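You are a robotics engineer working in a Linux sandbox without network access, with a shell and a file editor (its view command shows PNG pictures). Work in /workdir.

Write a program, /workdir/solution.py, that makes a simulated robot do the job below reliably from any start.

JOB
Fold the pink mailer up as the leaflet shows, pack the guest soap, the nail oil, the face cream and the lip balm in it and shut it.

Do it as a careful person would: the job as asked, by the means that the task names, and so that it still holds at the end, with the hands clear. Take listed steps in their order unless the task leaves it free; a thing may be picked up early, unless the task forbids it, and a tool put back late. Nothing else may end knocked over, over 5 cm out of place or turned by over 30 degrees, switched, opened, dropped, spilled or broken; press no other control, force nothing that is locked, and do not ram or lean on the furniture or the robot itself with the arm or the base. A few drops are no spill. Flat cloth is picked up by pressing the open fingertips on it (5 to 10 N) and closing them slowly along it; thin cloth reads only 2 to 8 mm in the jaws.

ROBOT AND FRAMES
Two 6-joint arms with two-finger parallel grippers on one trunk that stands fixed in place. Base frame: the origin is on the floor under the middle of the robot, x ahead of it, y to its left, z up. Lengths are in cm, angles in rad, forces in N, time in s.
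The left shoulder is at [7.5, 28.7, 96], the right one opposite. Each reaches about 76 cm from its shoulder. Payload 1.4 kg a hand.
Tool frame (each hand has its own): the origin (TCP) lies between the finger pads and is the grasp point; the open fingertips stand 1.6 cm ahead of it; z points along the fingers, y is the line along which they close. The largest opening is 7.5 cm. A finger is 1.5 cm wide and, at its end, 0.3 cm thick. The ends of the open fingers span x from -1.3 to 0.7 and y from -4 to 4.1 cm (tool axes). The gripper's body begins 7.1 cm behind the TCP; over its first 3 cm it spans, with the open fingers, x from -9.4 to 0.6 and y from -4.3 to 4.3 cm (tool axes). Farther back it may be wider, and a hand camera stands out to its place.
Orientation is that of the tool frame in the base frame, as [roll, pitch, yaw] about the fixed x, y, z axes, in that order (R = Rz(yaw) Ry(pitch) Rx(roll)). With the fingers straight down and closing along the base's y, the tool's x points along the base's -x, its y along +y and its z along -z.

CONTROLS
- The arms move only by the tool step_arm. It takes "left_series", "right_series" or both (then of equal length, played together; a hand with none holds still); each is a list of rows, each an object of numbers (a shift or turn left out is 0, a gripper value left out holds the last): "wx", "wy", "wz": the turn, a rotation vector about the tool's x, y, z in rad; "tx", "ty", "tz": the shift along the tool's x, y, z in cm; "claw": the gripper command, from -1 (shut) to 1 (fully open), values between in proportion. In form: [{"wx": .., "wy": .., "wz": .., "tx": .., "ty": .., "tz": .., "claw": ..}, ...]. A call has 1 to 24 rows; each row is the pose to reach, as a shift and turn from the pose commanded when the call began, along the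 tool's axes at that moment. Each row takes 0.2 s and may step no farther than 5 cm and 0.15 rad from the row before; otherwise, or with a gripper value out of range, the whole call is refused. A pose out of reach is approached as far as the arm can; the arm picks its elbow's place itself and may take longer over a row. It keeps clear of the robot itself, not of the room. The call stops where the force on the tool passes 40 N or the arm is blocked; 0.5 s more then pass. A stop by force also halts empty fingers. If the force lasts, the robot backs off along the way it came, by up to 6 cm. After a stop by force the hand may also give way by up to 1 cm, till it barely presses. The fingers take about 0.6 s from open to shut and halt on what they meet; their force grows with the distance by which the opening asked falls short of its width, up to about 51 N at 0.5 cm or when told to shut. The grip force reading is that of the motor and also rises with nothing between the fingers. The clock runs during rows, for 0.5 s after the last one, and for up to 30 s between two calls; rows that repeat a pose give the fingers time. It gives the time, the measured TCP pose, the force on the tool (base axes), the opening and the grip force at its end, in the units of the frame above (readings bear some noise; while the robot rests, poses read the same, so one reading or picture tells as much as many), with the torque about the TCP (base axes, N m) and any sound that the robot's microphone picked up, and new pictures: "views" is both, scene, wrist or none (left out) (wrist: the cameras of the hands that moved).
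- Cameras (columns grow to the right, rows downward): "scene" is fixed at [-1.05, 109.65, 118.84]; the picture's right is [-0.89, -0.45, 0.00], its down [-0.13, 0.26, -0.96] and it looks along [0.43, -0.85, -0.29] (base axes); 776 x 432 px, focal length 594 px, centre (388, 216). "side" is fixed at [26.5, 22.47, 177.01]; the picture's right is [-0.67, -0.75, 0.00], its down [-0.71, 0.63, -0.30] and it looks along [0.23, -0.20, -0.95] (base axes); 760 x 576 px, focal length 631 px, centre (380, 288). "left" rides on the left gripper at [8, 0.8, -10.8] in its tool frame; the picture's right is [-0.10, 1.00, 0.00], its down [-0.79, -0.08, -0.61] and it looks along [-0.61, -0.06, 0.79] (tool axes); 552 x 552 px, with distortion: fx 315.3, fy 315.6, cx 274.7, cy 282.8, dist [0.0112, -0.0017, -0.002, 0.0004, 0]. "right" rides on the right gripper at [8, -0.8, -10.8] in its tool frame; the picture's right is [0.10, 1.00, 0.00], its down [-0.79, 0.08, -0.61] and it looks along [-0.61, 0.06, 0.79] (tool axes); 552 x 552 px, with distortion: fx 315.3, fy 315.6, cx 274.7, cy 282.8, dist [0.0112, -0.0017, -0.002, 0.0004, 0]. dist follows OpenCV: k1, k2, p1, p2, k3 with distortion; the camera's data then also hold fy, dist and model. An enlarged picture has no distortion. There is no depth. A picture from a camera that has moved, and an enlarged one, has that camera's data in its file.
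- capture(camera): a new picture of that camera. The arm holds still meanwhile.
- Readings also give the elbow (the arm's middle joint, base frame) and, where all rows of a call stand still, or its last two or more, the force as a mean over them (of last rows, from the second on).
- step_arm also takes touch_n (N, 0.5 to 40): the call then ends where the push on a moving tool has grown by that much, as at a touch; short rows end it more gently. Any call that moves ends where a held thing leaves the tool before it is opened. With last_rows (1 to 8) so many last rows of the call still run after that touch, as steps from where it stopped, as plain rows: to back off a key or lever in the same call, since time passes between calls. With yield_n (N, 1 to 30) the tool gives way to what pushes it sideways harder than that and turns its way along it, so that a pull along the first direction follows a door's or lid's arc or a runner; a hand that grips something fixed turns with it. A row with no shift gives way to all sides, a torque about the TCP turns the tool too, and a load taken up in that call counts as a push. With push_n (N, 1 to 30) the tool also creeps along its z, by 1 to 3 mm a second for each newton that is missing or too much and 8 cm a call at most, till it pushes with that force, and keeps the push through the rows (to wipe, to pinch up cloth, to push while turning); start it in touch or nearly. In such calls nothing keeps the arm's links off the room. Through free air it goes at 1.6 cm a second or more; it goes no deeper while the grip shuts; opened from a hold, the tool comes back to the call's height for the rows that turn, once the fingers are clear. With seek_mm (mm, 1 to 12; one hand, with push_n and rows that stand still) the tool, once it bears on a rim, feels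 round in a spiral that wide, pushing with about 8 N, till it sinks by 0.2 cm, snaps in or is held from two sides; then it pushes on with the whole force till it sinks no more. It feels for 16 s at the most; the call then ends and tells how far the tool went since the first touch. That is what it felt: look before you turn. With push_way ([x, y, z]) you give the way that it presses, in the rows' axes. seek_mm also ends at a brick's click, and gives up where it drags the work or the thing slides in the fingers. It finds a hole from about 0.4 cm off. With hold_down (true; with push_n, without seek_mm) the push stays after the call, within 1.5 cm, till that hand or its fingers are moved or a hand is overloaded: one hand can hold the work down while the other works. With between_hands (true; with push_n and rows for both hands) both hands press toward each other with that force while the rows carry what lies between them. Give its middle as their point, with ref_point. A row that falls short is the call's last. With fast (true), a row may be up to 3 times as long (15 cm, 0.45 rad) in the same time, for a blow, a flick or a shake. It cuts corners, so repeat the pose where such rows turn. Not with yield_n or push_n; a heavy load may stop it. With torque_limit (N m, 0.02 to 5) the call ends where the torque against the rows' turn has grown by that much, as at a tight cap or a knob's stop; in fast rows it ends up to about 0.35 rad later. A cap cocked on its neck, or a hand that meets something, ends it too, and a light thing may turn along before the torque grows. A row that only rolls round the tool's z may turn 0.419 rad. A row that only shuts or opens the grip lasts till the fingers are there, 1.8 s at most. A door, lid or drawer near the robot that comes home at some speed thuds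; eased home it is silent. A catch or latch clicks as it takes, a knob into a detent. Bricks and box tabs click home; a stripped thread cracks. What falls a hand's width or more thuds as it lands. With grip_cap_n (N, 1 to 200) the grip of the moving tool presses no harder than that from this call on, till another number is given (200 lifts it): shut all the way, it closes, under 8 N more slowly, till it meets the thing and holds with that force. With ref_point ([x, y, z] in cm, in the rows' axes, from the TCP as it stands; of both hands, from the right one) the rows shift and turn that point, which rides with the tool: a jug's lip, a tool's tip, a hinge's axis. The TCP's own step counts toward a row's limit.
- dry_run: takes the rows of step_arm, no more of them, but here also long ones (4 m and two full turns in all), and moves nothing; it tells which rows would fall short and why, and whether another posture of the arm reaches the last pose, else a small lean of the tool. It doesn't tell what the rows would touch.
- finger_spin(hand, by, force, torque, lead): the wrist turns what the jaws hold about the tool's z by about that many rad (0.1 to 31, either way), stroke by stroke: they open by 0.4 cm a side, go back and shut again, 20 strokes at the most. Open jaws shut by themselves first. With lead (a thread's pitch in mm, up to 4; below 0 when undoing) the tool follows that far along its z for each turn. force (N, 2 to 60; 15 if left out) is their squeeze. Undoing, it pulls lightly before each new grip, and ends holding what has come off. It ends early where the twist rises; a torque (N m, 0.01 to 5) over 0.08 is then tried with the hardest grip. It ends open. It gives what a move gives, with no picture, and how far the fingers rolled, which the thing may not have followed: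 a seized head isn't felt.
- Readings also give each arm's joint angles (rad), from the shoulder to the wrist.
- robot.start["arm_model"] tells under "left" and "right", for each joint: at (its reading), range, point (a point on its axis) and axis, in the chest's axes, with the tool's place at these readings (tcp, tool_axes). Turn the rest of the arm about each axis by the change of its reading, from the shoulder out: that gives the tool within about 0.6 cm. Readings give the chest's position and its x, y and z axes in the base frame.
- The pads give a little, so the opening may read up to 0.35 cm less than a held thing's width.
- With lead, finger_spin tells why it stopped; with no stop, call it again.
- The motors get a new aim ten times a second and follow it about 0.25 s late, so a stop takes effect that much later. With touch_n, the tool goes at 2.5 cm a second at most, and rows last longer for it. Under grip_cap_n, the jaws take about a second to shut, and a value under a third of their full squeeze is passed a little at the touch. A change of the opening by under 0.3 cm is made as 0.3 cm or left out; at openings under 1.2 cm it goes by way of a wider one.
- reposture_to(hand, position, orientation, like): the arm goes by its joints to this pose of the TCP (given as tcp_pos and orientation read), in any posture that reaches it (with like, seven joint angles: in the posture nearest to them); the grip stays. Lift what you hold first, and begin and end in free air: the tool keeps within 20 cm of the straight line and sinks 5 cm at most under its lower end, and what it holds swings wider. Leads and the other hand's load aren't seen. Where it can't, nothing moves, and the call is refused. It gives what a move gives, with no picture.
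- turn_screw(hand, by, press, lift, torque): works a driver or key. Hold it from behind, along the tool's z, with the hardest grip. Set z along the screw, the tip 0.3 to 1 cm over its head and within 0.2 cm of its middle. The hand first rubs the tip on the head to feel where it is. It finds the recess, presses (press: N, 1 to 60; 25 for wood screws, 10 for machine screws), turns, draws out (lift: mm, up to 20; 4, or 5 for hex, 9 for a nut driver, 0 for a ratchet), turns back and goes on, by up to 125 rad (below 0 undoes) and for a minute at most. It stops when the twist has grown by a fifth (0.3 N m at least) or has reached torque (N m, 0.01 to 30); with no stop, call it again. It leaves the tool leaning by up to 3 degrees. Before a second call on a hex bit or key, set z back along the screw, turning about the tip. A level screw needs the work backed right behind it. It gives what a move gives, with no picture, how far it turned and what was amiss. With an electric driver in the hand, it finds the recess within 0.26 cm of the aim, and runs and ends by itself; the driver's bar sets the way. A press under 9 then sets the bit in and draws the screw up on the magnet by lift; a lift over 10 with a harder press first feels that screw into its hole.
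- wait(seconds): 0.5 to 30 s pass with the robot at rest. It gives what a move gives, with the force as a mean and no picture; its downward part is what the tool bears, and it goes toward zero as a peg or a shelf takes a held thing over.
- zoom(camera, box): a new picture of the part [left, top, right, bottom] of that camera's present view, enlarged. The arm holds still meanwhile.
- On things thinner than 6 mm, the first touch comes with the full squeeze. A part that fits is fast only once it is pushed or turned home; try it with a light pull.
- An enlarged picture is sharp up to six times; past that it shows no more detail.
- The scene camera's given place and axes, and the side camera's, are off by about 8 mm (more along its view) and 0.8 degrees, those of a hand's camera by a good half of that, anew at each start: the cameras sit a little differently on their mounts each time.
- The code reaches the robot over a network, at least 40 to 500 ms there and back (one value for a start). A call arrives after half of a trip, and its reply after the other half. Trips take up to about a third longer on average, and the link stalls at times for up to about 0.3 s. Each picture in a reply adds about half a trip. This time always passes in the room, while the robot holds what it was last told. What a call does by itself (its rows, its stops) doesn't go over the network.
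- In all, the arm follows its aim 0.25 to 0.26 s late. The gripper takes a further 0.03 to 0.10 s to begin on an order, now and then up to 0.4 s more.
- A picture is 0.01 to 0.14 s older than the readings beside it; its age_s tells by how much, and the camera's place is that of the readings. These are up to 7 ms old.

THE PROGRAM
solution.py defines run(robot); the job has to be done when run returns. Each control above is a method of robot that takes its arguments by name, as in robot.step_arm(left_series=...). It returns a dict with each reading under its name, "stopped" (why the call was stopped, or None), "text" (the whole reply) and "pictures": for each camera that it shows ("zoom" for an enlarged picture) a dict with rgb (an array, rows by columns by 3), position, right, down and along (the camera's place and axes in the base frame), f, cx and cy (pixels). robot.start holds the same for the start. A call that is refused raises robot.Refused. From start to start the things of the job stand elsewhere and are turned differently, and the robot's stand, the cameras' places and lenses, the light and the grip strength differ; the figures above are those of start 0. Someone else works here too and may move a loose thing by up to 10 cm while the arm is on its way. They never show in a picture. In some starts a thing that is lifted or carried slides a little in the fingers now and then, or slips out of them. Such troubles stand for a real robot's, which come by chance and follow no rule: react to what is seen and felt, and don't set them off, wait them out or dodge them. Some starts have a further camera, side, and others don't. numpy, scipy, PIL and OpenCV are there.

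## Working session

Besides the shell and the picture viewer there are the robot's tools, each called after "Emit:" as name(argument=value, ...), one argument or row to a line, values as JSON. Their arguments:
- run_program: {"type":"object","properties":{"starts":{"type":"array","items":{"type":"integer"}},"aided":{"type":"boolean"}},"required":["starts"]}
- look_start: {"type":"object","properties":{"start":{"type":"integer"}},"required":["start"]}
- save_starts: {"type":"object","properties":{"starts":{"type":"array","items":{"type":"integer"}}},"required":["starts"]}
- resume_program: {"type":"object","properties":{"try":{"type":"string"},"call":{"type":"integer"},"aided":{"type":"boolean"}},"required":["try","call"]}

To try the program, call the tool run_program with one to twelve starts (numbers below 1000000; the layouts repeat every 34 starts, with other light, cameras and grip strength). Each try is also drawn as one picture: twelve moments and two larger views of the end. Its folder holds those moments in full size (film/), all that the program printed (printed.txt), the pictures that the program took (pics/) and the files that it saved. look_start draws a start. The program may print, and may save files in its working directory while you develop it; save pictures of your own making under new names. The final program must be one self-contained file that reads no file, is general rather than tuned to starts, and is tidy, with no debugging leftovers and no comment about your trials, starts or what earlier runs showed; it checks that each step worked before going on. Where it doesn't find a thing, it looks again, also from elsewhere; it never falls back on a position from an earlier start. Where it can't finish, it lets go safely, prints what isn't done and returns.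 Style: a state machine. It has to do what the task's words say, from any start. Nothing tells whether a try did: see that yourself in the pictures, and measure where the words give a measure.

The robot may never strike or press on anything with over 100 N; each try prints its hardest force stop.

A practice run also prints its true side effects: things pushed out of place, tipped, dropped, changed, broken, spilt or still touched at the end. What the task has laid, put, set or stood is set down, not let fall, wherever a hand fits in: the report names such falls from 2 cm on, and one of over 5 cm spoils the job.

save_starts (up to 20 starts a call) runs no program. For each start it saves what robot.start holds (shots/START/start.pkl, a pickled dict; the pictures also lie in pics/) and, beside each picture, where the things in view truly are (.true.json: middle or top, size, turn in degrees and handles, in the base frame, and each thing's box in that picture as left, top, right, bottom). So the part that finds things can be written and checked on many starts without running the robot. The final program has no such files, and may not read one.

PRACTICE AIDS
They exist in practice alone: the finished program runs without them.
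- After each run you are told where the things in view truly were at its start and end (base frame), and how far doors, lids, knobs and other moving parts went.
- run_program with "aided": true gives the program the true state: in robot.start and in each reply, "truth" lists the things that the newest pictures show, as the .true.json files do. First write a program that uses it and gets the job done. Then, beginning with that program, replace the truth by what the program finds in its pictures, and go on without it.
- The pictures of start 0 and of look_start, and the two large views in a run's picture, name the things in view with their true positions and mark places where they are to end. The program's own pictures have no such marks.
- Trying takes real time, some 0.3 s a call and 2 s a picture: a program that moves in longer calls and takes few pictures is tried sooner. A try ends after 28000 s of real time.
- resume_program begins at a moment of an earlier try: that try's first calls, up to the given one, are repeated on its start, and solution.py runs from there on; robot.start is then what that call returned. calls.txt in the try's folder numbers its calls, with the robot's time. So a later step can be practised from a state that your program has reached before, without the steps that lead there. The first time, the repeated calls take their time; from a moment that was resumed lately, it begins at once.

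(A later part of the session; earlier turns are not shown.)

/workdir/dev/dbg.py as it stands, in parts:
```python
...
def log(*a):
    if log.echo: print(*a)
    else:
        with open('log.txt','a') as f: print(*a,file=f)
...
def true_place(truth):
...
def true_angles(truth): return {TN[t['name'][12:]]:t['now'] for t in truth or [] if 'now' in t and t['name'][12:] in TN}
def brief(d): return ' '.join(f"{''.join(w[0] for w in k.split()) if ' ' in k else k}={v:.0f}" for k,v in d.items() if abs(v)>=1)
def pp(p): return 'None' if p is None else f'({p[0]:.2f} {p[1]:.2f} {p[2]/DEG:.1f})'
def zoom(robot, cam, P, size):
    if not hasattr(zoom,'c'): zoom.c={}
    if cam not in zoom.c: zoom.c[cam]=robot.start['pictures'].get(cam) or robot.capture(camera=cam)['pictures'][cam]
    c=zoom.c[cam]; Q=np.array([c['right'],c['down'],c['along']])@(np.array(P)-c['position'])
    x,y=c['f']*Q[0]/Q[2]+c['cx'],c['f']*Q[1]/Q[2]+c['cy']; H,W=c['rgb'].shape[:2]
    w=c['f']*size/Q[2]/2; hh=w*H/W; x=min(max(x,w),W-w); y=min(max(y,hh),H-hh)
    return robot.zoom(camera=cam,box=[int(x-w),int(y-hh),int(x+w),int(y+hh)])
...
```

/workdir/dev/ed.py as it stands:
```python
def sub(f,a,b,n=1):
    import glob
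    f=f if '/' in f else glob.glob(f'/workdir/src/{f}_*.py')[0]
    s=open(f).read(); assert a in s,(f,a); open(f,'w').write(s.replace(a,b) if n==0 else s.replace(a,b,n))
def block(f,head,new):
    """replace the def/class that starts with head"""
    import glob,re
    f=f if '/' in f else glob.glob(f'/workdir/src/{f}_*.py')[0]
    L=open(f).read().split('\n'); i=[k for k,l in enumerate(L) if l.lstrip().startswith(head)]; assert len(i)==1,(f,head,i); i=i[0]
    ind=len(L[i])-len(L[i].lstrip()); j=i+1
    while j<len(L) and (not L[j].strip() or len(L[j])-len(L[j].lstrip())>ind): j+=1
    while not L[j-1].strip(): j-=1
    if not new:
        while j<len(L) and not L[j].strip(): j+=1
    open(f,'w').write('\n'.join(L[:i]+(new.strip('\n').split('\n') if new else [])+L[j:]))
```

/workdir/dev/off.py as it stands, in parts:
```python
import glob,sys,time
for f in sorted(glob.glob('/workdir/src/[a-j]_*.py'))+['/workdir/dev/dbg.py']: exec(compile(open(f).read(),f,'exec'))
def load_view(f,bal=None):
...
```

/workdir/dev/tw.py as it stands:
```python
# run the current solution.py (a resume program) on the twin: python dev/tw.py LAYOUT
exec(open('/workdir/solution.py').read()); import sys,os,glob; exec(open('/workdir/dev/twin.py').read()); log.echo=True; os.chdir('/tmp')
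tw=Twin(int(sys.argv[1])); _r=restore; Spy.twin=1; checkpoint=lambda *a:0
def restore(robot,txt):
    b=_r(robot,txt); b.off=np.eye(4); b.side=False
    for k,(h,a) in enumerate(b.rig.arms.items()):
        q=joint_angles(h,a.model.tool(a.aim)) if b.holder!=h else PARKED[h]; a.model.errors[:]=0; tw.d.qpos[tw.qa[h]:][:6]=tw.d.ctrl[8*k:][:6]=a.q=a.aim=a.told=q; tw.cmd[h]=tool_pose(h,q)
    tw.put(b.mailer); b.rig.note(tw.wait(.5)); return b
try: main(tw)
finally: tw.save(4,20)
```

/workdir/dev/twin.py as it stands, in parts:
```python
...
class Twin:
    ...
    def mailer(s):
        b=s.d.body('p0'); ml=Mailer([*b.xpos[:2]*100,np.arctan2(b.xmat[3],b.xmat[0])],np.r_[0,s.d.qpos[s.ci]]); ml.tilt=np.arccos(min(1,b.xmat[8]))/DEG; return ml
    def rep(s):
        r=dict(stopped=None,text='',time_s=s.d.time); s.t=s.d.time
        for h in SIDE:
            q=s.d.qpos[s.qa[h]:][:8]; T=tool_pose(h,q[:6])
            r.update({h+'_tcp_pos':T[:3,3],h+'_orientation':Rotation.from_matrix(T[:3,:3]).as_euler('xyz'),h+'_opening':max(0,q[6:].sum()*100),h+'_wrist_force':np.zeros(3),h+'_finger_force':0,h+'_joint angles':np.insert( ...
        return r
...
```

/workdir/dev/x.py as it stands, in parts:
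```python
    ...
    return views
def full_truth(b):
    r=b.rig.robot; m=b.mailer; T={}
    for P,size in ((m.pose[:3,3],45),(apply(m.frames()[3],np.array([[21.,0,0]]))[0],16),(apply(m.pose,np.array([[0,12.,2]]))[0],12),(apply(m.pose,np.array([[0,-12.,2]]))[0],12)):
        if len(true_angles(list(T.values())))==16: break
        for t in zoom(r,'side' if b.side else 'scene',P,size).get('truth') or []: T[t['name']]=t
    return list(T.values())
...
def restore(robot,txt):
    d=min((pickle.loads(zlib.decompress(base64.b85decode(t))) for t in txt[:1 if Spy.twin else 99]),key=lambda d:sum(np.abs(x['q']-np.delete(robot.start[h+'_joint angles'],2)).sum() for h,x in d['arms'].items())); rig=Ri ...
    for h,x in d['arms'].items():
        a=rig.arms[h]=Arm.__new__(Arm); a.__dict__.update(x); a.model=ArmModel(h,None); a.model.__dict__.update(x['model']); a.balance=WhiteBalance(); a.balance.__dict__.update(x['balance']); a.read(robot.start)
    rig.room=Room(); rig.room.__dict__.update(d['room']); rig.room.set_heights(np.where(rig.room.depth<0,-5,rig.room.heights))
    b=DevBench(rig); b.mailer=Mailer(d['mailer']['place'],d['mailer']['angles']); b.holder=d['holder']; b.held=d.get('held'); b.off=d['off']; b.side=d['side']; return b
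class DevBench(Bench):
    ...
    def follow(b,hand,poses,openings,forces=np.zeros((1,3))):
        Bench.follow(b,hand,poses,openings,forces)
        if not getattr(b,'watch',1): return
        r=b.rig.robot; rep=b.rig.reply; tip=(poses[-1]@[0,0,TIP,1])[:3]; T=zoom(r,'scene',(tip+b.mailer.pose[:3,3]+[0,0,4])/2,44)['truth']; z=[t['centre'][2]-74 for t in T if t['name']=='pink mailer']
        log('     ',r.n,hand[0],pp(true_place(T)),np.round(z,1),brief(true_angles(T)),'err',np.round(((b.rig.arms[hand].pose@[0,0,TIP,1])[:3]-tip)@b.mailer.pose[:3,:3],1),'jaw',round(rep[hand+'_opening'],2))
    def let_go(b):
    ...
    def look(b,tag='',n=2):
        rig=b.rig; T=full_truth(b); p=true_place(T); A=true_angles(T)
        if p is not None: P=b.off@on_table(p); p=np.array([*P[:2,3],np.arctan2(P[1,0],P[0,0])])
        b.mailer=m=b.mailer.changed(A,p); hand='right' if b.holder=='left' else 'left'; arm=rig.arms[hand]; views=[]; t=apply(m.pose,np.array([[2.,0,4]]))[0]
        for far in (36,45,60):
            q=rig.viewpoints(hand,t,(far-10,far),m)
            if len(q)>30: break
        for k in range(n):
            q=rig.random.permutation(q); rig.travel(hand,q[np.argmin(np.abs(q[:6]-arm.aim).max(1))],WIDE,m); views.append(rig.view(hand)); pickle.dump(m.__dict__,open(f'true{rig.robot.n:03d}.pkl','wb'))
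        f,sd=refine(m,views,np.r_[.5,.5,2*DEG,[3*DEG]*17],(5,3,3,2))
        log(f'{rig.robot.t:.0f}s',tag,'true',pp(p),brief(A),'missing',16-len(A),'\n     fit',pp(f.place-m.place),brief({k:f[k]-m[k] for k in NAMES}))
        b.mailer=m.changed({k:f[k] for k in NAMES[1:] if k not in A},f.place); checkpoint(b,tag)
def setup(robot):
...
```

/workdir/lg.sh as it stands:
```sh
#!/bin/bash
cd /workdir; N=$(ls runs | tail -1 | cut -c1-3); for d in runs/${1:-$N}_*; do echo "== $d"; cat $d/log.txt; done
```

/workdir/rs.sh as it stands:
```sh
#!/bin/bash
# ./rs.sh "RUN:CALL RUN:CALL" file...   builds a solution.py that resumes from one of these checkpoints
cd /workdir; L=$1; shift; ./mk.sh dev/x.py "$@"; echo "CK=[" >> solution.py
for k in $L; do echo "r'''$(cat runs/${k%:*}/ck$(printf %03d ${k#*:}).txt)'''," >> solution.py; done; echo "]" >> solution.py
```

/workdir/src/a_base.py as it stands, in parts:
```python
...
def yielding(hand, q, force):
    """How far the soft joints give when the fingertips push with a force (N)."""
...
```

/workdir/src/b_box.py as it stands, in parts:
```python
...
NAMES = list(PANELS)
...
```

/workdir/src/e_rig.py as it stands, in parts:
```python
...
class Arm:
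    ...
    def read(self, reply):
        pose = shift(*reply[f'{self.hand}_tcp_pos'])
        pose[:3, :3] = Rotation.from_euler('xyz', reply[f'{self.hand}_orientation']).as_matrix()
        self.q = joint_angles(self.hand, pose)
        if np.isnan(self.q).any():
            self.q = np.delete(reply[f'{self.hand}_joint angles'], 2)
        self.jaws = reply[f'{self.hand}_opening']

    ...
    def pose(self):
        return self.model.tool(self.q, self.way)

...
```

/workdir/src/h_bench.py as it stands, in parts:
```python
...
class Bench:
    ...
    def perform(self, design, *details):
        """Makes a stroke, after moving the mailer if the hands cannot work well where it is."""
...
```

View /workdir/pics/sheet.png

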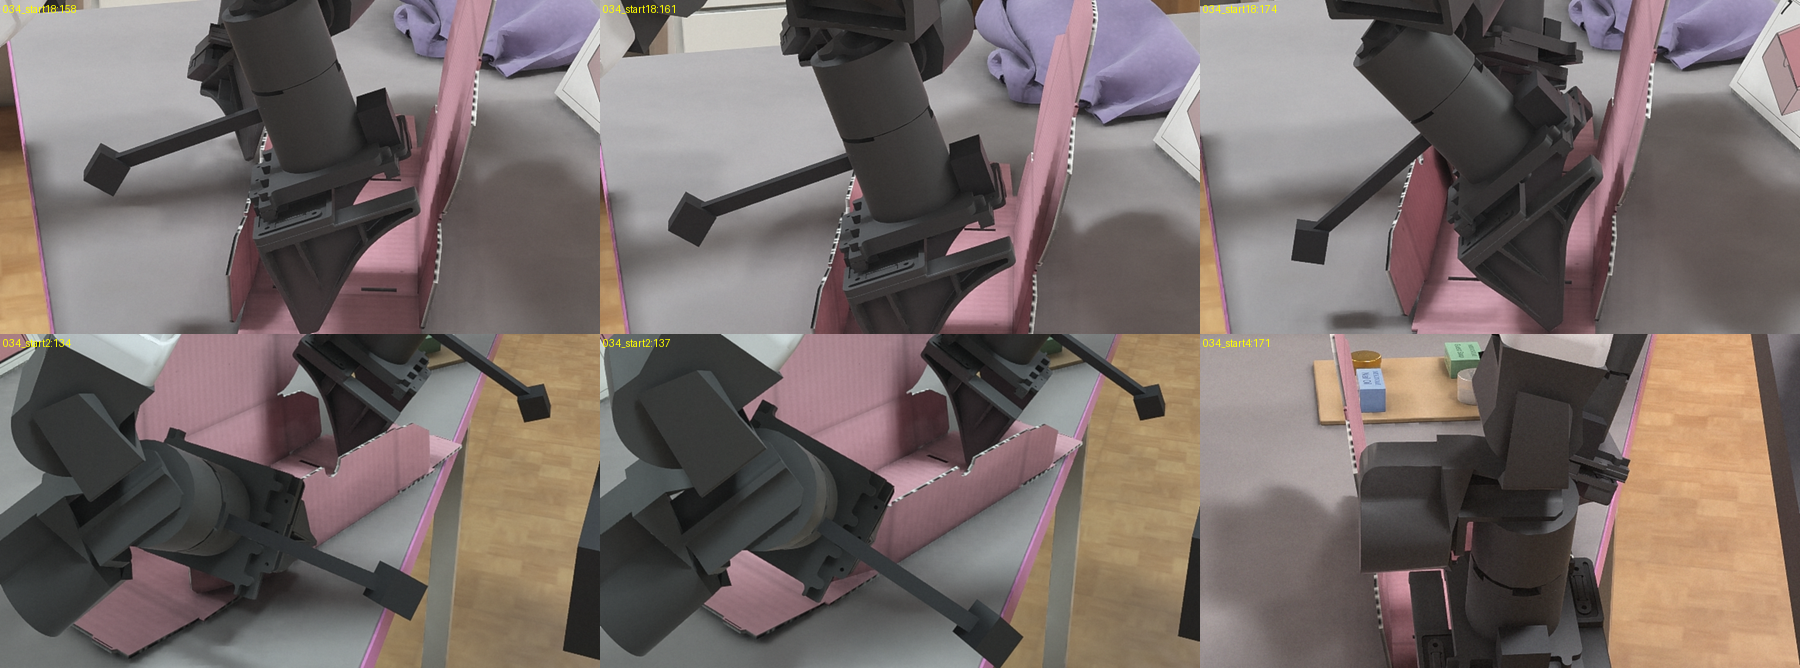

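```bash
cd /workdir && python - <<'E'
exec(open('dev/ed.py').read())
block('/workdir/dev/x.py','def full_truth','''
def full_truth(b): return zoom(b.rig.robot,'scene',b.mailer.pose[:3,3]+[0,0,5],60).get('truth') or []
def tip_force(a):
    M=np.array([yielding(a.hand,a.q,e) for e in np.eye(3)]).T; w=1/np.array([.3,.6,.5,.4,.4,.4])
    return np.linalg.lstsq(np.r_[M*w[:,None],.0005*np.eye(3)],np.r_[(a.aim-a.q)*w,0,0,0],rcond=None)[0]
''')
sub('/workdir/dev/x.py',"'jaw',round(rep[hand+'_opening'],2))","'F',np.round(tip_force(b.rig.arms[hand])@b.mailer.pose[:3,:3],1),'jaw',round(rep[hand+'_opening'],2))")
sub('/workdir/dev/x.py',"pp(true_place(T)),np.round(z,1),","pp(true_place(T)),")
sub('/workdir/dev/x.py',"brief(A),'missing',16-len(A),'\\n     fit',pp(f.place-m.place),brief({k:f[k]-m[k] for k in NAMES}))","brief(A),'| est',brief({k:f[k] for k in NAMES if k not in A}),'\\n     fit',pp(f.place-m.place),brief({k:f[k]-m[k] for k in A}))")
sub('/workdir/dev/dbg.py',"if abs(v)>=1)","if abs(v)>=2.5)")
sub('/workdir/dev/dbg.py',"for k,v in d.items() if","for k,v in sorted(d.items(),key=lambda e:NAMES.index(e[0])) if")
E
cat > dev/f7.py <<'E'
def stepwise(design,first):
    def d(*a):
        st=design(*a)
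        for k in st.keys[first:]: k.dwell=k.dwell or .1
        return st
    return d
def main(robot):
    b=restore(robot,CK); _d=b.dwell
    def dwell(*a):
        try: _d(*a)
        except Trouble as t: log('  (lost)')
    b.dwell=dwell
    for s in ((tilting,'left',60),(tilting,'right',60),(stepwise(rolling_side,-12),'left')):
        log('--',s[0].__name__,s[1:]); b.perform(*s); b.look(n=1)
E
ls runs/034_start2/ck* | tail -1; ./rs.sh "034_start2:262" dev/f7.py && time timeout 550 python dev/tw.py 4 2>&1 | grep -v 'track\|CHECK' | cut -c1-200 | tail -32; cat dev/twin.py
```

```text
runs/034_start2/ck262.txt
-- tilting ('left', 60)
   plan left -0.04 [-6.1,3.3,3.1] up[-1,-1,10] cam[0,-10,-1] call 0
      5 l (43.05 22.08 -7.6) front=80 back=65 lid=30 lbe=93 rfe=99 rbe=98 err [0.9 0.2 0.4] F [-0.4 -0.3 -1.3] jaw 0.18
      7 l (43.55 28.06 -8.4) front=79 back=65 lid=30 lbe=92 lo=3 lt=39 li=12 rfe=99 rbe=98 err [0.6 0.1 1.2] F [-0.5 -0.8 -2.4] jaw 0.18
      10 l (42.85 23.07 -2.6) front=82 back=65 lid=30 lfe=84 lbe=93 lt=26 rfe=99 rbe=98 err [0.3 0.1 0.5] F [ 0.6 -0.4 -2.8] jaw 3.5
      12 l (42.85 23.07 -2.6) front=82 back=65 lid=30 lfe=84 lbe=93 lt=26 rfe=99 rbe=98 err [ 0.1 -0.1  0. ] F [-0.1  0.2 -0. ] jaw 3.5
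30s  true (42.85 23.07 -2.6) front=82 back=65 lid=30 lfe=84 lbe=93 lt=26 rfe=99 rbe=98 | est  
     fit (-0.16 0.05 0.2) 
-- tilting ('right', 60)
   plan left -0.08 [-6.1,-0.7,3.1] up[-1,2,10] cam[0,10,-2] call 15
      18 l (42.97 23.06 -2.6) front=81 back=65 lid=30 lfe=84 lbe=93 lt=26 rfe=99 rbe=98 err [ 0.3 -0.1  0. ] F [-0.5  0.2  0.7] jaw 0.18
      20 l (42.71 18.65 -2.3) front=81 back=66 lid=30 lfe=85 lbe=93 lt=26 rfe=99 rbe=97 ro=49 rt=4 ri=4 err [0.2 0.2 0.8] F [-0.1 -0.2 -1.5] jaw 0.18
      23 l (42.65 22.71 -2.7) front=82 back=65 lid=30 lfe=84 lbe=93 lt=26 rfe=99 rbe=98 ro=34 err [ 0.4 -0.2  0.6] F [ 0.7  0.2 -3.5] jaw 3.5
      25 l (42.65 22.71 -2.7) front=82 back=65 lid=30 lfe=84 lbe=93 lt=26 rfe=99 rbe=98 ro=34 err [0.1 0.1 0. ] F [-0.1 -0.2 -0.1] jaw 3.5
51s  true (42.65 22.71 -2.7) front=82 back=65 lid=30 lfe=84 lbe=93 lt=26 rfe=99 rbe=98 ro=34 | est  
     fit (0.02 0.11 -0.0) 
-- d ('left',)
   plan left -0.75 [-0.4,22.6,1.0] up[-4,5,8] cam[-9,-2,-3] hold [-1.1,-6.2,0.5] up[-2,-4,9] cam[-4,-8,-4] 3.2 call 28
      34 l (42.65 22.71 -2.7) front=82 back=65 lid=30 lfe=84 lbe=93 lo=42 lt=35 li=8 rfe=97 rbe=98 ro=34 err [ 0.1  1.5 -0.2] F [ 0.8 -2.8 -0.3] jaw 1.66
      36 l (42.65 22.71 -2.7) front=82 back=65 lid=30 lfe=84 lbe=93 lo=57 lt=36 li=9 rfe=97 rbe=98 ro=34 err [0.2 1.4 0.1] F [ 1.1 -2.8 -1.2] jaw 3.33
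      38 l (42.65 22.70 -2.7) front=82 back=65 lid=30 lfe=85 lbe=93 lo=74 lt=36 li=9 rfe=97 rbe=98 ro=34 err [0.2 1.  0.3] F [ 1.1 -2.3 -1.8] jaw 5.0
      40 l (42.65 22.70 -2.7) front=82 back=65 lid=30 lfe=87 lbe=93 lo=86 lt=37 li=10 rfe=97 rbe=98 ro=34 err [0.4 0.4 0.8] F [ 1.2 -1.1 -3.7] jaw 5.0
      42 l (42.66 22.70 -2.7) front=82 back=65 lid=30 lfe=89 lbe=96 lo=90 lt=60 li=13 rfe=97 rbe=98 ro=34 err [ 0.5 -0.3  1.2] F [ 1.5 -0.3 -5.1] jaw 5.01
      44 l (42.66 22.70 -2.7) front=82 back=65 lid=30 lfe=89 lbe=100 lo=90 lt=68 li=27 rfe=97 rbe=98 ro=34 err [ 0.7 -0.4  1.2] F [ 1.8  0.4 -6.2] jaw 5.01
      46 l (42.66 22.70 -2.7) front=82 back=65 lid=30 lfe=88 lbe=91 lo=88 lt=65 li=56 rfe=97 rbe=98 ro=34 err [ 0.8 -0.3  1.2] F [ 1.9  0.7 -6.3] jaw 4.6
      48 l (42.67 22.70 -2.7) front=82 back=65 lid=30 lfe=88 lbe=87 lo=86 lt=63 li=78 rfe=97 rbe=98 ro=34 err [ 1.1 -0.3  1.6] F [ 2.8  1.  -8.6] jaw 3.03
      50 l (42.67 22.70 -2.7) front=82 back=65 lid=30 lfe=88 lbe=88 lo=88 lt=53 li=119 rfe=97 rbe=98 ro=34 err [ 1.1 -0.1  1.8] F [ 3.1  0.7 -9.5] jaw 1.16
      52 l (42.67 22.70 -2.8) front=81 back=65 lid=30 lfe=88 lbe=89 lo=89 lt=48 li=132 rfe=97 rbe=98 ro=34 err [1.2 0.  1.8] F [ 3.   0.7 -9.3] jaw 0.69
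      55 l (42.67 22.70 -2.8) front=81 back=64 lid=30 lfe=88 lbe=87 lo=86 lt=53 li=96 rfe=97 rbe=98 ro=34 err [ 1.3 -0.5  0.8] F [-0.2  1.5 -2.7] jaw 4.01
      57 l (42.67 22.70 -2.8) front=81 back=65 lid=30 lfe=84 lbe=93 lo=49 lt=39 li=68 rfe=97 rbe=98 ro=34 err [0.  0.1 0.1] F [ 0.   0.1 -0.3] jaw 4.0
87s  true (42.67 22.70 -2.8) front=81 back=65 lid=30 lfe=84 lbe=93 lo=49 lt=39 li=68 rfe=97 rbe=98 ro=34 | est  
     fit (-0.02 0.17 0.0) 
"""My own rough physics stand-in (for designing moves). usage: exec after solution.py"""
import mujoco, os, sys, pickle, copy
sys.path.insert(0,'/workdir/dev'); from cam import true_things
def _v(a): return ' '.join(f'{x/100:.5f}' for x in np.ravel(a))
KP=[70,70,75,11,11,9]; KD=[5,5,5,1.,1,.6]; DB=np.array([.25,.84,.49,.55,.46,.44])*DEG
PAR=dict(sb=.51,My=2.,K=.42,rho=.045,mu_f=1.0,mu_t=.7,mu_c=.5,neg=-100,k0=.54,k1=.65)
PAR.update(eval('dict('+os.environ.get('PAR','')+')'))
def twin_xml(T,edge):
    prof=[(0,-.6,.3),(2,-2.1,.7),(4,-3.7,1.5),(5,-4.8,2.),(6,-6.5,2.5),(7,-9.4,2.8)]; asset=''
    for sg in (1,-1):
        for k,(a,b) in enumerate(((0,1),(1,3),(3,5))):
            asset+=f'<mesh name="f{sg}{k}" vertex="{_v([(x,sg*y,TIP-d) for d,x0,t in (prof[a],prof[b]) for x in (x0,.6) for y in (0,t)])}"/>'
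    arms='';act='';eq=''
    for h,s in SIDE.items():
        J=lambda j,ax,ref=0: f'<joint name="{h}{j}" axis="{ax}" ref="{ref}" damping="{KD[j]}" armature=".02" frictionloss="{DB[j]*KP[j]}" solimpfriction=".999 .999 .001" solreffriction=".004 1"/>'
        G=lambda a,m=.3,c='.25 .25 .25': f'<geom {a} mass="{m}" rgba="{c} 1" contype="{2 if s>0 else 4}" conaffinity="{5 if s>0 else 3}" friction="{PAR["mu_f"]} .005 .0001" priority="2"/>'
        fing=''.join(f'<body gravcomp="1"><joint name="{h}f{sg}" type="slide" axis="0 {sg} 0" damping="150" armature=".5"/>'+''.join(G(f'type="mesh" mesh="f{sg}{k}"',.02) for k in range(3))+'</body>' for sg in (1,-1))
        arms+=f'''<body pos="{_v([6,30*s,96])}" gravcomp="1">{J(0,f"0 0 {-s}")}{G('size=".04"')}<body pos=".02 0 0" gravcomp="1">{J(1,"0 1 0")}{G('type="capsule" size=".03" fromto="0 0 0 0 0 .264"',1.2,'.9 .9 .9')}
<body pos="0 0 .264" gravcomp="1">{J(2,"0 1 0",np.pi/2)}{G('type="capsule" size=".028" fromto=".03 0 .06 .245 0 .06"',.85,'.9 .9 .9')}<body pos=".245 0 .06" gravcomp="1">{J(3,"0 1 0",np.pi/2)}{G('type="capsule" size=".033" fromto="0 0 0 0 0 -.074"',.45)}
<body pos="0 0 -.074" gravcomp="1">{J(4,f"{s} 0 0",np.pi/2)}{J(5,f"0 0 {s}")}{G('type="capsule" size=".03" fromto="0 0 0 0 0 -.05"',.5)}<body name="{h}" pos="-.044 0 -.1663" quat="0 0 1 0" gravcomp="1">
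{G('type="box" pos="-.044 0 -.078" size=".05 .043 .022"',.3)}{G('type="capsule" size=".006" fromto="0 0 -.12 .085 0 -.125"',.01)}{G(f'type="box" pos=".09 {.008*s} -.122" size=".008 .008 .008"',.01)}{fing}</body></body></body></body></body></body>'''
        act+=''.join(f'<position joint="{h}{j}" kp="{KP[j]}"/>' for j in range(6))+''.join(f'<position joint="{h}f{sg}" kp="20000" forcerange="-50 50"/>' for sg in (1,-1))
        eq+=f'<joint joint1="{h}f1" joint2="{h}f-1" solref=".003 1" solimp=".99 .999 .001"/>'
    def panel(i):
        nonlocal asset
        o=OUTLINES[i]; n=NAMES[i]; parts=[o]
        if 'inner' in n: parts=[o[[0,1,2,-1]],o[3:7],o[7:11]]
        if n=='base':
            R=lambda a,b,c,d: np.array([(a,c,0),(b,c,0),(b,d,0),(a,d,0)])
            parts=[R(-5.68,5.68,-8.43,8.43)]+[R(a,b,s*c,s*d) for s in (1,-1) for a,b,c,d in ((-5.68,5.68,8.9,9.33),(-5.68,-4.13,8.43,8.9),(-1.78,1.78,8.43,8.9),(4.13,5.68,8.43,8.9))]
        g=''
        for k,p in enumerate(parts):
            p=p-CREASE_AT[i]; c=f'density="{PAR["rho"]*5000}" rgba=".85 .65 .7 1" friction="{PAR["mu_c"]} .005 .0001"'
            if n in ('base','front','back','lid') or 'outer' in n or 'top' in n: g+=f'<geom type="box" pos="{_v((p.max(0)+p.min(0))/2)}" size="{_v((p.max(0)-p.min(0))/2+EZ*.1)}" {c}/>'
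            else: asset+=f'<mesh name="p{i}_{k}" vertex="{_v(np.r_[p+EZ*.1,p-EZ*.1])}"/>'; g+=f'<geom type="mesh" mesh="p{i}_{k}" {c}/>'
        L=np.ptp((o[np.abs((o-CREASE_AT[i])@np.cross(CREASE_AXIS[i],EZ))<.01] if i else o)@CREASE_AXIS[i])/100*PAR['K']
        j=f'<joint name="c{i}" axis="{_v(CREASE_AXIS[i])}" stiffness="{L}" damping="{L*.06}" armature="2e-5" range="{PAR["neg"]*DEG} {178*DEG}"/>' if i else '<freejoint name="box"/>'
        return f'<body name="p{i}" pos="{_v(CREASE_AT[i]-CREASE_AT[max(PARENT[i],0)])}">{j}{g}'+''.join(panel(k) for k in range(len(NAMES)) if PARENT[k]==i)+'</body>'
    box=panel(0); items=''; C=[]
    for n,c in (('guest soap','.55 .8 .62'),('nail oil','.5 .62 .9'),('face cream','.85 .85 .85'),('lip balm','.55 .4 .1')):
        t=T[n]; s=np.array(t['size'])/2; C.append(t['centre'])
        items+=f'<body name="{n}" pos="{_v(t["centre"])}" euler="0 0 {t["yaw"]*DEG}"><freejoint/><geom condim="4" mass=".03" rgba="{c} 1" '+(f'type="box" size="{_v(s)}"' if s[0]!=s[1] else f'type="cylinder" size="{_v(s[1:])}"')+'/></body>'
    C=np.mean(C,0); a=-np.arctan(edge[1])
    return f'''<mujoco><compiler angle="radian"/><option timestep=".002" integrator="implicitfast" cone="elliptic" impratio="5"/><default><geom solref=".004 1" solimp=".98 .999 .0005"/></default><asset>{asset}</asset><worldbody>
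<geom type="box" pos="{_v([edge[0]+38*np.cos(a),38*np.sin(a),72])}" euler="0 0 {a}" size=".38 .66 .02" rgba=".62 .62 .62 1" friction="{PAR['mu_t']} .005 .0001" priority="1"/>
<geom type="box" pos="{_v([C[0],C[1],74.3])}" euler="0 0 {t['yaw']*DEG}" size=".085 .1 .003" rgba=".8 .66 .45 1"/><geom type="plane" size="5 5 1" rgba=".7 .55 .35 1"/>{arms}{box}{items}</worldbody><actuator>{act}</actuator><equality>{eq}</equality></mujoco>'''
class Twin:
    class Refused(Exception): pass
    twin=1; truth=None
    def __init__(s,n,edge=None):
        s.st=pickle.load(open(f'/workdir/shots/{n}/start.pkl','rb')); T=true_things(n); s.n=0; s.film=[]; s.maxf=0
        s.rooms=pickle.load(open('/workdir/dev/rooms.pkl','rb')); dp=s.rooms[n]['depth']; s.room=s.rooms[n]
        s.m=m=mujoco.MjModel.from_xml_string(twin_xml(T,(-dp[0,70],dp[0,70]-dp[0,71]))); s.d=d=mujoco.MjData(m)
        s.qa={h:m.joint(h+'0').qposadr[0] for h in SIDE}; s.ca=m.joint('c1').qposadr[0]; s.ci=np.array([m.joint(f'c{i}').qposadr[0] for i in range(1,17)]); s.cj=[m.joint(f'c{i}').id for i in range(1,17)]; s.k0=m.jnt_stiffness[s.cj].copy(); m.dof_frictionloss[m.jnt_dofadr[s.cj]]=s.k0*.1; s.cmd={}; s.claw={}; s.mount={}
        for k,h in enumerate(SIDE):
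            a=Arm(h,s.st); s.mount[h]=a.model.camera_mount; d.qpos[s.qa[h]:][:8]=d.ctrl[8*k:][:8]=[*a.q,.0375,.0375]; s.cmd[h]=tool_pose(h,a.q); s.claw[h]=1
        t=T['pink mailer']; s.put(Mailer([*t['centre'][:2],(t['yaw']+90)*DEG])); s.start=dict(s.st,**s.rep()); s.every=None
    def put(s,ml):
        a=s.m.joint('box').qposadr[0]; p=ml.place; s.d.qpos[a:a+7]=[p[0]/100,p[1]/100,.741,np.cos(p[2]/2),0,0,np.sin(p[2]/2)]
        s.d.qpos[s.ci]=s.m.qpos_spring[s.ci]=ml.angles[1:]; s.mx=1.7*ml.angles[1:]; mujoco.mj_forward(s.m,s.d)
    def mailer(s):
        b=s.d.body('p0'); ml=Mailer([*b.xpos[:2]*100,np.arctan2(b.xmat[3],b.xmat[0])],np.r_[0,s.d.qpos[s.ci]]); ml.tilt=np.arccos(min(1,b.xmat[8]))/DEG; return ml
    def rep(s):
        r=dict(stopped=None,text='',time_s=s.d.time); s.t=s.d.time
        for h in SIDE:
            q=s.d.qpos[s.qa[h]:][:8]; T=tool_pose(h,q[:6])
            r.update({h+'_tcp_pos':T[:3,3],h+'_orientation':Rotation.from_matrix(T[:3,:3]).as_euler('xyz'),h+'_opening':max(0,q[6:].sum()*100),h+'_wrist_force':np.zeros(3),h+'_finger_force':0,h+'_joint angles':np.insert(q[:6],2,0)})
        return r
    def tick(s):
        for k,h in enumerate(SIDE):
            c=s.d.ctrl[8*k+6:][:2]; c+=np.clip(((s.claw[h]+1)*.01875 if s.claw[h]>-1 else -.002)-c,-.00125,.00125)
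        mujoco.mj_step(s.m,s.d,10); th=s.d.qpos[s.ci]; p=s.m.qpos_spring[s.ci]; y=12*DEG
        s.mx=np.maximum(s.mx,th); sb=np.maximum(14*DEG,PAR['sb']*s.mx*np.minimum(s.mx/(80*DEG),1)); p=np.clip(p,th-sb,th+sb); p=p+np.maximum(th-.8*sb-p,0)*.02/7
        s.m.qpos_spring[s.ci]=p; s.m.jnt_stiffness[s.cj]=s.k0*PAR['My']/PAR['K']/sb
        if s.every and s.d.time>=s.next: s.next=s.d.time+s.every; s.snap()
    def step_arm(s,**kw):
        s.n+=1; S={h:kw[h+'_series'] for h in SIDE if h+'_series' in kw}; T0=dict(s.cmd)
        for i in range(len(list(S.values())[0])):
            a=s.d.ctrl.copy(); b=a.copy()
            for k,h in enumerate(SIDE):
                if h in S: r=S[h][i]; s.cmd[h]=T0[h]@nudge([r[c] for c in 'tx ty tz wx wy wz'.split()]); b[8*k:][:6]=joint_angles(h,s.cmd[h]); s.claw[h]=r['claw']
            for j in range(10): s.d.ctrl+=(b-a)/10; s.tick()
        for j in range(25): s.tick()
        return s.rep()
    def reposture_to(s,**k): return s.rep()
    def wait(s,seconds):
        s.n+=1
        for j in range(int(seconds*50)): s.tick()
        return s.rep()
    def render(s,C,W,H,f,cx,cy):
        X=np.stack(np.meshgrid(np.arange(W)+.5-cx,np.arange(H)+.5-cy,[f]),-1).reshape(-1,3); r=unit(X)@C[:3,:3].T; g=np.zeros(len(r),np.int32); t=np.zeros(len(r)); N=np.zeros(3*len(r))
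        mujoco.mj_multiRay(s.m,s.d,C[:3,3]/100,r.ravel(),None,1,-1,g,t,N,len(r),5.); N=N.reshape(-1,3)
        return np.clip(s.m.geom_rgba[g,:3]*(.76+.26*N@unit(np.array([-.5,.3,.8])))[:,None]*255*(g>=0)[:,None],0,255).astype(np.uint8).reshape(H,W,3)
    def roll(s,every,eye=(-40,25,25),at=(0,0,5),size=40):
        s.every=every; s.next=s.d.time; B=s.mailer().pose; e,a=apply(B,np.array([np.add(at,eye),at],float)); z=unit(a-e); x=unit(np.cross(z,EZ)); s.C=shift(*e); s.C[:3,:3]=np.c_[x,np.cross(z,x),z]; s.f=280*np.linalg.norm(a-e)/size
    def snap(s):
        im=s.render(s.C,280,210,s.f,140,105); ml=s.mailer(); w=brief({n:ml[n] for n in NAMES[1:] if abs(ml[n])>3}).split()
        for k,l in enumerate([f'{s.d.time:.1f} tilt {ml.tilt:.0f}']+[' '.join(w[i:i+5]) for i in range(0,len(w),5)]): cv2.putText(im,l,(2,10+10*k),0,.33,(255,255,0),1,cv2.LINE_AA)
        s.film.append(im)
    def save(s,cols=5,most=15):
        if not s.film: return
        ims=[s.film[i] for i in np.unique(np.linspace(0,len(s.film)-1,most).round().astype(int))]; ims+=[0*ims[0]]*(-len(ims)%cols)
        cv2.imwrite('/workdir/pics/sheet.png',np.vstack([np.hstack(ims[i:i+cols]) for i in range(0,len(ims),cols)])[...,::-1])
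    def capture(s,camera):
        s.n+=1; p=dict(s.st['pictures'][camera]); p['dist']=np.zeros(5); p['fy']=p['f']
        p['rgb']=s.render(tool_pose(camera,s.d.qpos[s.qa[camera]:][:6])@s.mount[camera],552,552,p['f'],p['cx'],p['cy']); return dict(s.rep(),pictures={camera:p})
    def say(s,tag=''):
        ml=s.mailer(); print(f'{s.d.time:6.1f} {tag} {pp(ml.place)} tilt {ml.tilt:.0f}',brief({n:ml[n] for n in NAMES[1:]}))
def twin_rig(n):
    tw=Twin(n); rig=Rig(tw); rig.room.__dict__.update(tw.room); r=rig.room; r.free|=grown(r.free,4)&(r.depth>=0)&(r.depth<5); r.set_heights(np.where(r.depth<0,-5,np.where(r.free,0,r.heights)))
    for a in rig.arms.values(): a.model.errors[:]=0
    return tw,rig
def _truth(s):
    ml=s.mailer(); b=s.d.body('p0'); N={v:k for k,v in TN.items()}
    return [dict(name='pink mailer',centre=list(b.xpos*100),yaw=ml.place[2]/DEG-90)]+[dict(name='pink mailer '+N[n],now=ml[n],pivot=list(s.d.body(f'p{i}').xpos*100)) for i,n in enumerate(NAMES) if i]
def _zoom(s,camera,box):
    s.n+=1
    if camera=='scene' and not s.every:
        c=s.st['pictures'][camera]; C=shift(*c['position']); C[:3,:3]=np.array([c['right'],c['down'],c['along']]).T; k=280/(box[2]-box[0])
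        s.film.append(s.render(C,280,156,c['f']*k,(c['cx']-box[0])*k,(c['cy']-box[1])*k))
    return dict(s.rep(),truth=_truth(s),pictures={'zoom':1})
Twin.zoom=_zoom
real	0m9.836s
user	0m12.144s
sys	0m0.260s
```

Emit:
resume_program(
  try="034_start2",
  call=262,
  aided=true,
)

```text
start 2: the program ran to its end; ended at 657 s after 30 calls; force stops 0; side effects: none; picture: runs/035_start2/film.png
truly, at the start (base frame, cm): pink mailer middle [42.3, 26.3, 74.1], turned -96.0 degrees; guest soap middle [40.2, -17.2, 75.6], turned 58.0 degrees; pink mailer inside top [42.7, 26.3, 74.3], turned -96.0 degrees; nail oil middle [53.1, -15.4, 75.8], turned 58.0 degrees; face cream middle [44.7, -9.9, 75.9], turned 58.0 degrees; lip balm middle [48.5, -22.8, 75.4], turned 58.0 degrees; pink mailer right front ear middle [32.8, 15.8, 74.1], turned to -0.0 degrees (shut 90.0, open 0.0); pink mailer right wall top middle [40.7, 10.9, 74.1], turned to 0.0 degrees (shut 90.0, open 0.0); pink mailer right inner wall middle [40.4, 7.7, 74.1], turned to 0.0 degrees (shut 90.0, open 0.0); pink mailer right outer wall middle [41.1, 14.1, 74.1], turned to -0.0 degrees (shut 90.0, open 0.0); pink mailer front wall middle [33.9, 27.2, 74.1], turned to 0.0 degrees (shut 90.0, open 0.0); pink mailer right back ear middle [49.5, 14.0, 74.1], turned to 0.0 degrees (shut 90.0, open 0.0); pink mailer back wall middle [50.9, 25.4, 74.1], turned to -0.0 degrees (shut 90.0, open 0.0); pink mailer right lid wing middle [58.2, 14.2, 74.1], turned to 0.0 degrees (shut 90.0, open 0.0); pink mailer left front ear middle [35.2, 38.6, 74.1], turned to -0.0 degrees (shut 90.0, open 0.0); pink mailer left outer wall middle [43.6, 38.5, 74.1], turned to -0.0 degrees (shut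 90.0, open 0.0)
truly, at the end (base frame, cm): pink mailer middle [42.5, 26.1, 74.1], turned -98.0 degrees; guest soap middle [40.2, -17.2, 75.6], turned 58.0 degrees; pink mailer inside top [42.9, 26.1, 74.3], turned -98.0 degrees; nail oil middle [53.1, -15.4, 75.8], turned 58.0 degrees; face cream middle [44.7, -9.9, 75.9], turned 58.0 degrees; lip balm middle [48.5, -22.8, 75.4], turned 58.0 degrees; pink mailer front wall middle [36.3, 26.9, 77.0], turned to 78.8 degrees (shut 90.0, open 0.0); pink mailer tuck flap middle [47.7, 25.4, 92.9], turned to -0.0 degrees (shut 90.0, open 0.0); pink mailer left front ear middle [39.9, 35.2, 77.3], turned to 96.5 degrees (shut 90.0, open 0.0); pink mailer lid middle [49.1, 25.2, 85.0], turned to 30.9 degrees (shut 90.0, open 0.0); pink mailer right front ear middle [37.6, 18.0, 77.3], turned to 98.2 degrees (shut 90.0, open 0.0); pink mailer left lid wing middle [50.5, 35.5, 85.1], turned to 0.3 degrees (shut 90.0, open 0.0); pink mailer right lid wing middle [47.7, 15.0, 85.1], turned to 1.1 degrees (shut 90.0, open 0.0); pink mailer left back ear middle [47.9, 34.4, 77.6], turned to 91.9 degrees (shut 90.0, open 0.0); pink mailer right back ear middle [45.6, 16.9, 77.6], turned to 96.6 degrees (shut 90.0, open 0.0); pink mailer back wall middle [49.1, 25.2, 76.9], turned to 69.4 degrees (shut 90.0, open 0.0)
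truly, parts that move: pink mailer right front ear turns from 90 (shut) to 0 (open) degrees: -0 at the start, -10.4 to 165.6 on the way, 98.2 at the end; pink mailer right wall top turns from 90 (shut) to 0 (open) degrees: 0 at the start, -0.2 to 2.7 on the way, 1.3 at the end; pink mailer right inner wall turns from 90 (shut) to 0 (open) degrees: 0 at the start, -0.1 to 0.2 on the way, 0.1 at the end; pink mailer right outer wall turns from 90 (shut) to 0 (open) degrees: -0 at the start, -0.5 to 55.6 on the way, 28.3 at the end; pink mailer front wall turns from 90 (shut) to 0 (open) degrees: 0 at the start, -1.4 to 141.4 on the way, 78.8 at the end; pink mailer right back ear turns from 90 (shut) to 0 (open) degrees: 0 at the start, -9 to 163.1 on the way, 96.6 at the end; pink mailer back wall turns from 90 (shut) to 0 (open) degrees: -0 at the start, -0 to 140.4 on the way, 69.4 at the end; pink mailer right lid wing turns from 90 (shut) to 0 (open) degrees: 0 at the start, 0 to 7 on the way, 1.1 at the end
  r = _umath_linalg.det(a, signature=signature)
~~^^^^^^^^^^^^^^^^^^^^^^^^
    raise LinAlgError("SVD did not converge")
numpy.linalg.LinAlgError: SVD did not converge
```

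```bash
cd /workdir; ./lg.sh | grep -v 'track' | cut -c1-200
```

```text
== runs/035_start2
-- tilting ('left', 60)
   plan left -0.04 [-6.1,2.7,3.1] up[-1,-1,10] cam[0,-10,-1] call 0
      6 l (42.70 26.22 -8.0) front=81 back=66 lid=30 lfe=97 lbe=93 rfe=99 rbe=98 err [-0.2  0.  -0.2] F [-0.2 -0.   1.7] jaw 0.23
      8 l (43.34 29.69 -7.6) front=82 back=67 lid=30 lfe=96 lbe=92 lo=58 rfe=99 rbe=98 err [-0.1  0.   0. ] F [ 0.1 -0.5 -0.3] jaw 0.23
      11 l (42.80 26.29 -8.1) front=81 back=68 lid=30 lfe=96 lbe=92 lo=30 rfe=99 rbe=98 err [-0.  0.  0.] F [-0. -0. -0.] jaw 3.53
      13 l (42.80 26.29 -8.1) front=81 back=68 lid=30 lfe=96 lbe=92 lo=30 rfe=99 err [-0.3 -0.  -0.1] F [-0.1 -0.3  0.8] jaw 3.53
627s  true (42.57 26.81 -7.7) front=81 back=68 lid=30 lfe=96 lbe=92 lo=30 rfe=99 | est rbe=97 
     fit (-0.04 -0.05 0.1) lbe=3
CHECKPOINT 16 
-- tilting ('right', 60)
   plan left -0.00 [-6.1,-0.9,3.0] up[-2,0,10] cam[0,10,0] call 16
      20 l (42.50 26.30 -8.1) front=81 back=68 lid=30 lfe=96 lbe=92 lo=30 rfe=99 rbe=98 err [-0.1  0.1 -0.5] F [-1.4 -1.   4.4] jaw 0.21
      22 l (41.80 21.38 -7.5) front=81 back=68 lid=30 lfe=96 lbe=92 lo=30 rfe=98 rbe=97 ro=56 rt=3 err [-0.1  0.1  0.2] F [ 0.4  0.3 -0.5] jaw 0.21
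      25 l (42.50 26.12 -7.3) front=79 back=69 lid=31 lfe=96 lbe=92 lo=28 rfe=98 rbe=97 ro=28 err [-0.1 -0.   0.1] F [-0.   0.3 -0. ] jaw 3.51
      27 l (42.50 26.12 -7.3) front=79 back=69 lid=31 lfe=96 lbe=92 lo=28 rfe=98 rbe=97 ro=28 err [-0.3  0.   0.1] F [-0.1  0.2  0.4] jaw 3.51
657s  true (42.27 26.64 -6.9) front=79 back=69 lid=31 lfe=96 lbe=92 lo=28 rfe=98 rbe=97 ro=28 | est  
     fit (-0.04 0.02 0.1) lbe=3 rbe=3
CHECKPOINT 30 
-- d ('left',)
   plan left -1.03 [-1.0,21.7,4.2] up[-4,5,8] cam[-9,-2,-4] hold [-0.4,-5.0,0.5] up[-4,-4,8] cam[-5,-6,-6] 3.5 call 30
Traceback (most recent call last):
  File "solution.py", line 1722, in run
    try: main(robot)
         ~~~~^^^^^^^
  File "solution.py", line 1737, in main
    log('--',s[0].__name__,s[1:]); b.perform(*s); b.look(n=1)
                                   ~~~~~~~~~^^^^
  File "solution.py", line 1595, in perform
    return self.make(stroke, plan)
           ~~~~~~~~~^^^^^^^^^^^^^^
  File "solution.py", line 1688, in make
    log(plan_text(st,p),'call',b.rig.robot.n); Bench.make(b,st,p)
                                               ~~~~~~~~~~^^^^^^^^
  File "solution.py", line 1459, in make
    self.hold(OTHER[plan.hand], *plan.hold)
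    ~~~~~~~~~^^^^^^^^^^^^^^^^^^^^^^^^^^^^^^
  File "solution.py", line 1697, in hold
    b.watch=0; Bench.hold(b,*a); b.watch=1
               ~~~~~~~~~~^^^^^^
  File "solution.py", line 1436, in hold
    self.approach(hand, poses, opening)
    ~~~~~~~~~~~~~^^^^^^^^^^^^^^^^^^^^^^
  File "solution.py", line 1430, in approach
    self.rig.travel(hand, q[0], np.ravel(openings)[0], self.mailer)
    ~~~~~~~~~~~~~~~^^^^^^^^^^^^^^^^^^^^^^^^^^^^^^^^^^^^^^^^^^^^^^^^
  File "solution.py", line 911, in travel
    path = self.route(hand, goal, opening, mailer, margin)
  File "solution.py", line 895, in route
    far, turned = strides(tool_pose(hand, fine))
                  ~~~~~~~^^^^^^^^^^^^^^^^^^^^^^^
  File "solution.py", line 808, in strides
    six = as_six(inv(poses[:-1]) @ poses[1:])
  File "solution.py", line 49, in as_six
    return np.concatenate([pose[..., :3, 3], Rotation.from_matrix(pose[..., :3, :3]).as_rotvec()], -1)
                                             ~~~~~~~~~~~~~~~~~~~~^^^^^^^^^^^^^^^^^^^
  File "scipy/spatial/transform/_rotation.pyx", line 1159, in scipy.spatial.transform._rotation.Rotation.from_matrix
numpy.linalg.LinAlgError: SVD did not converge
```

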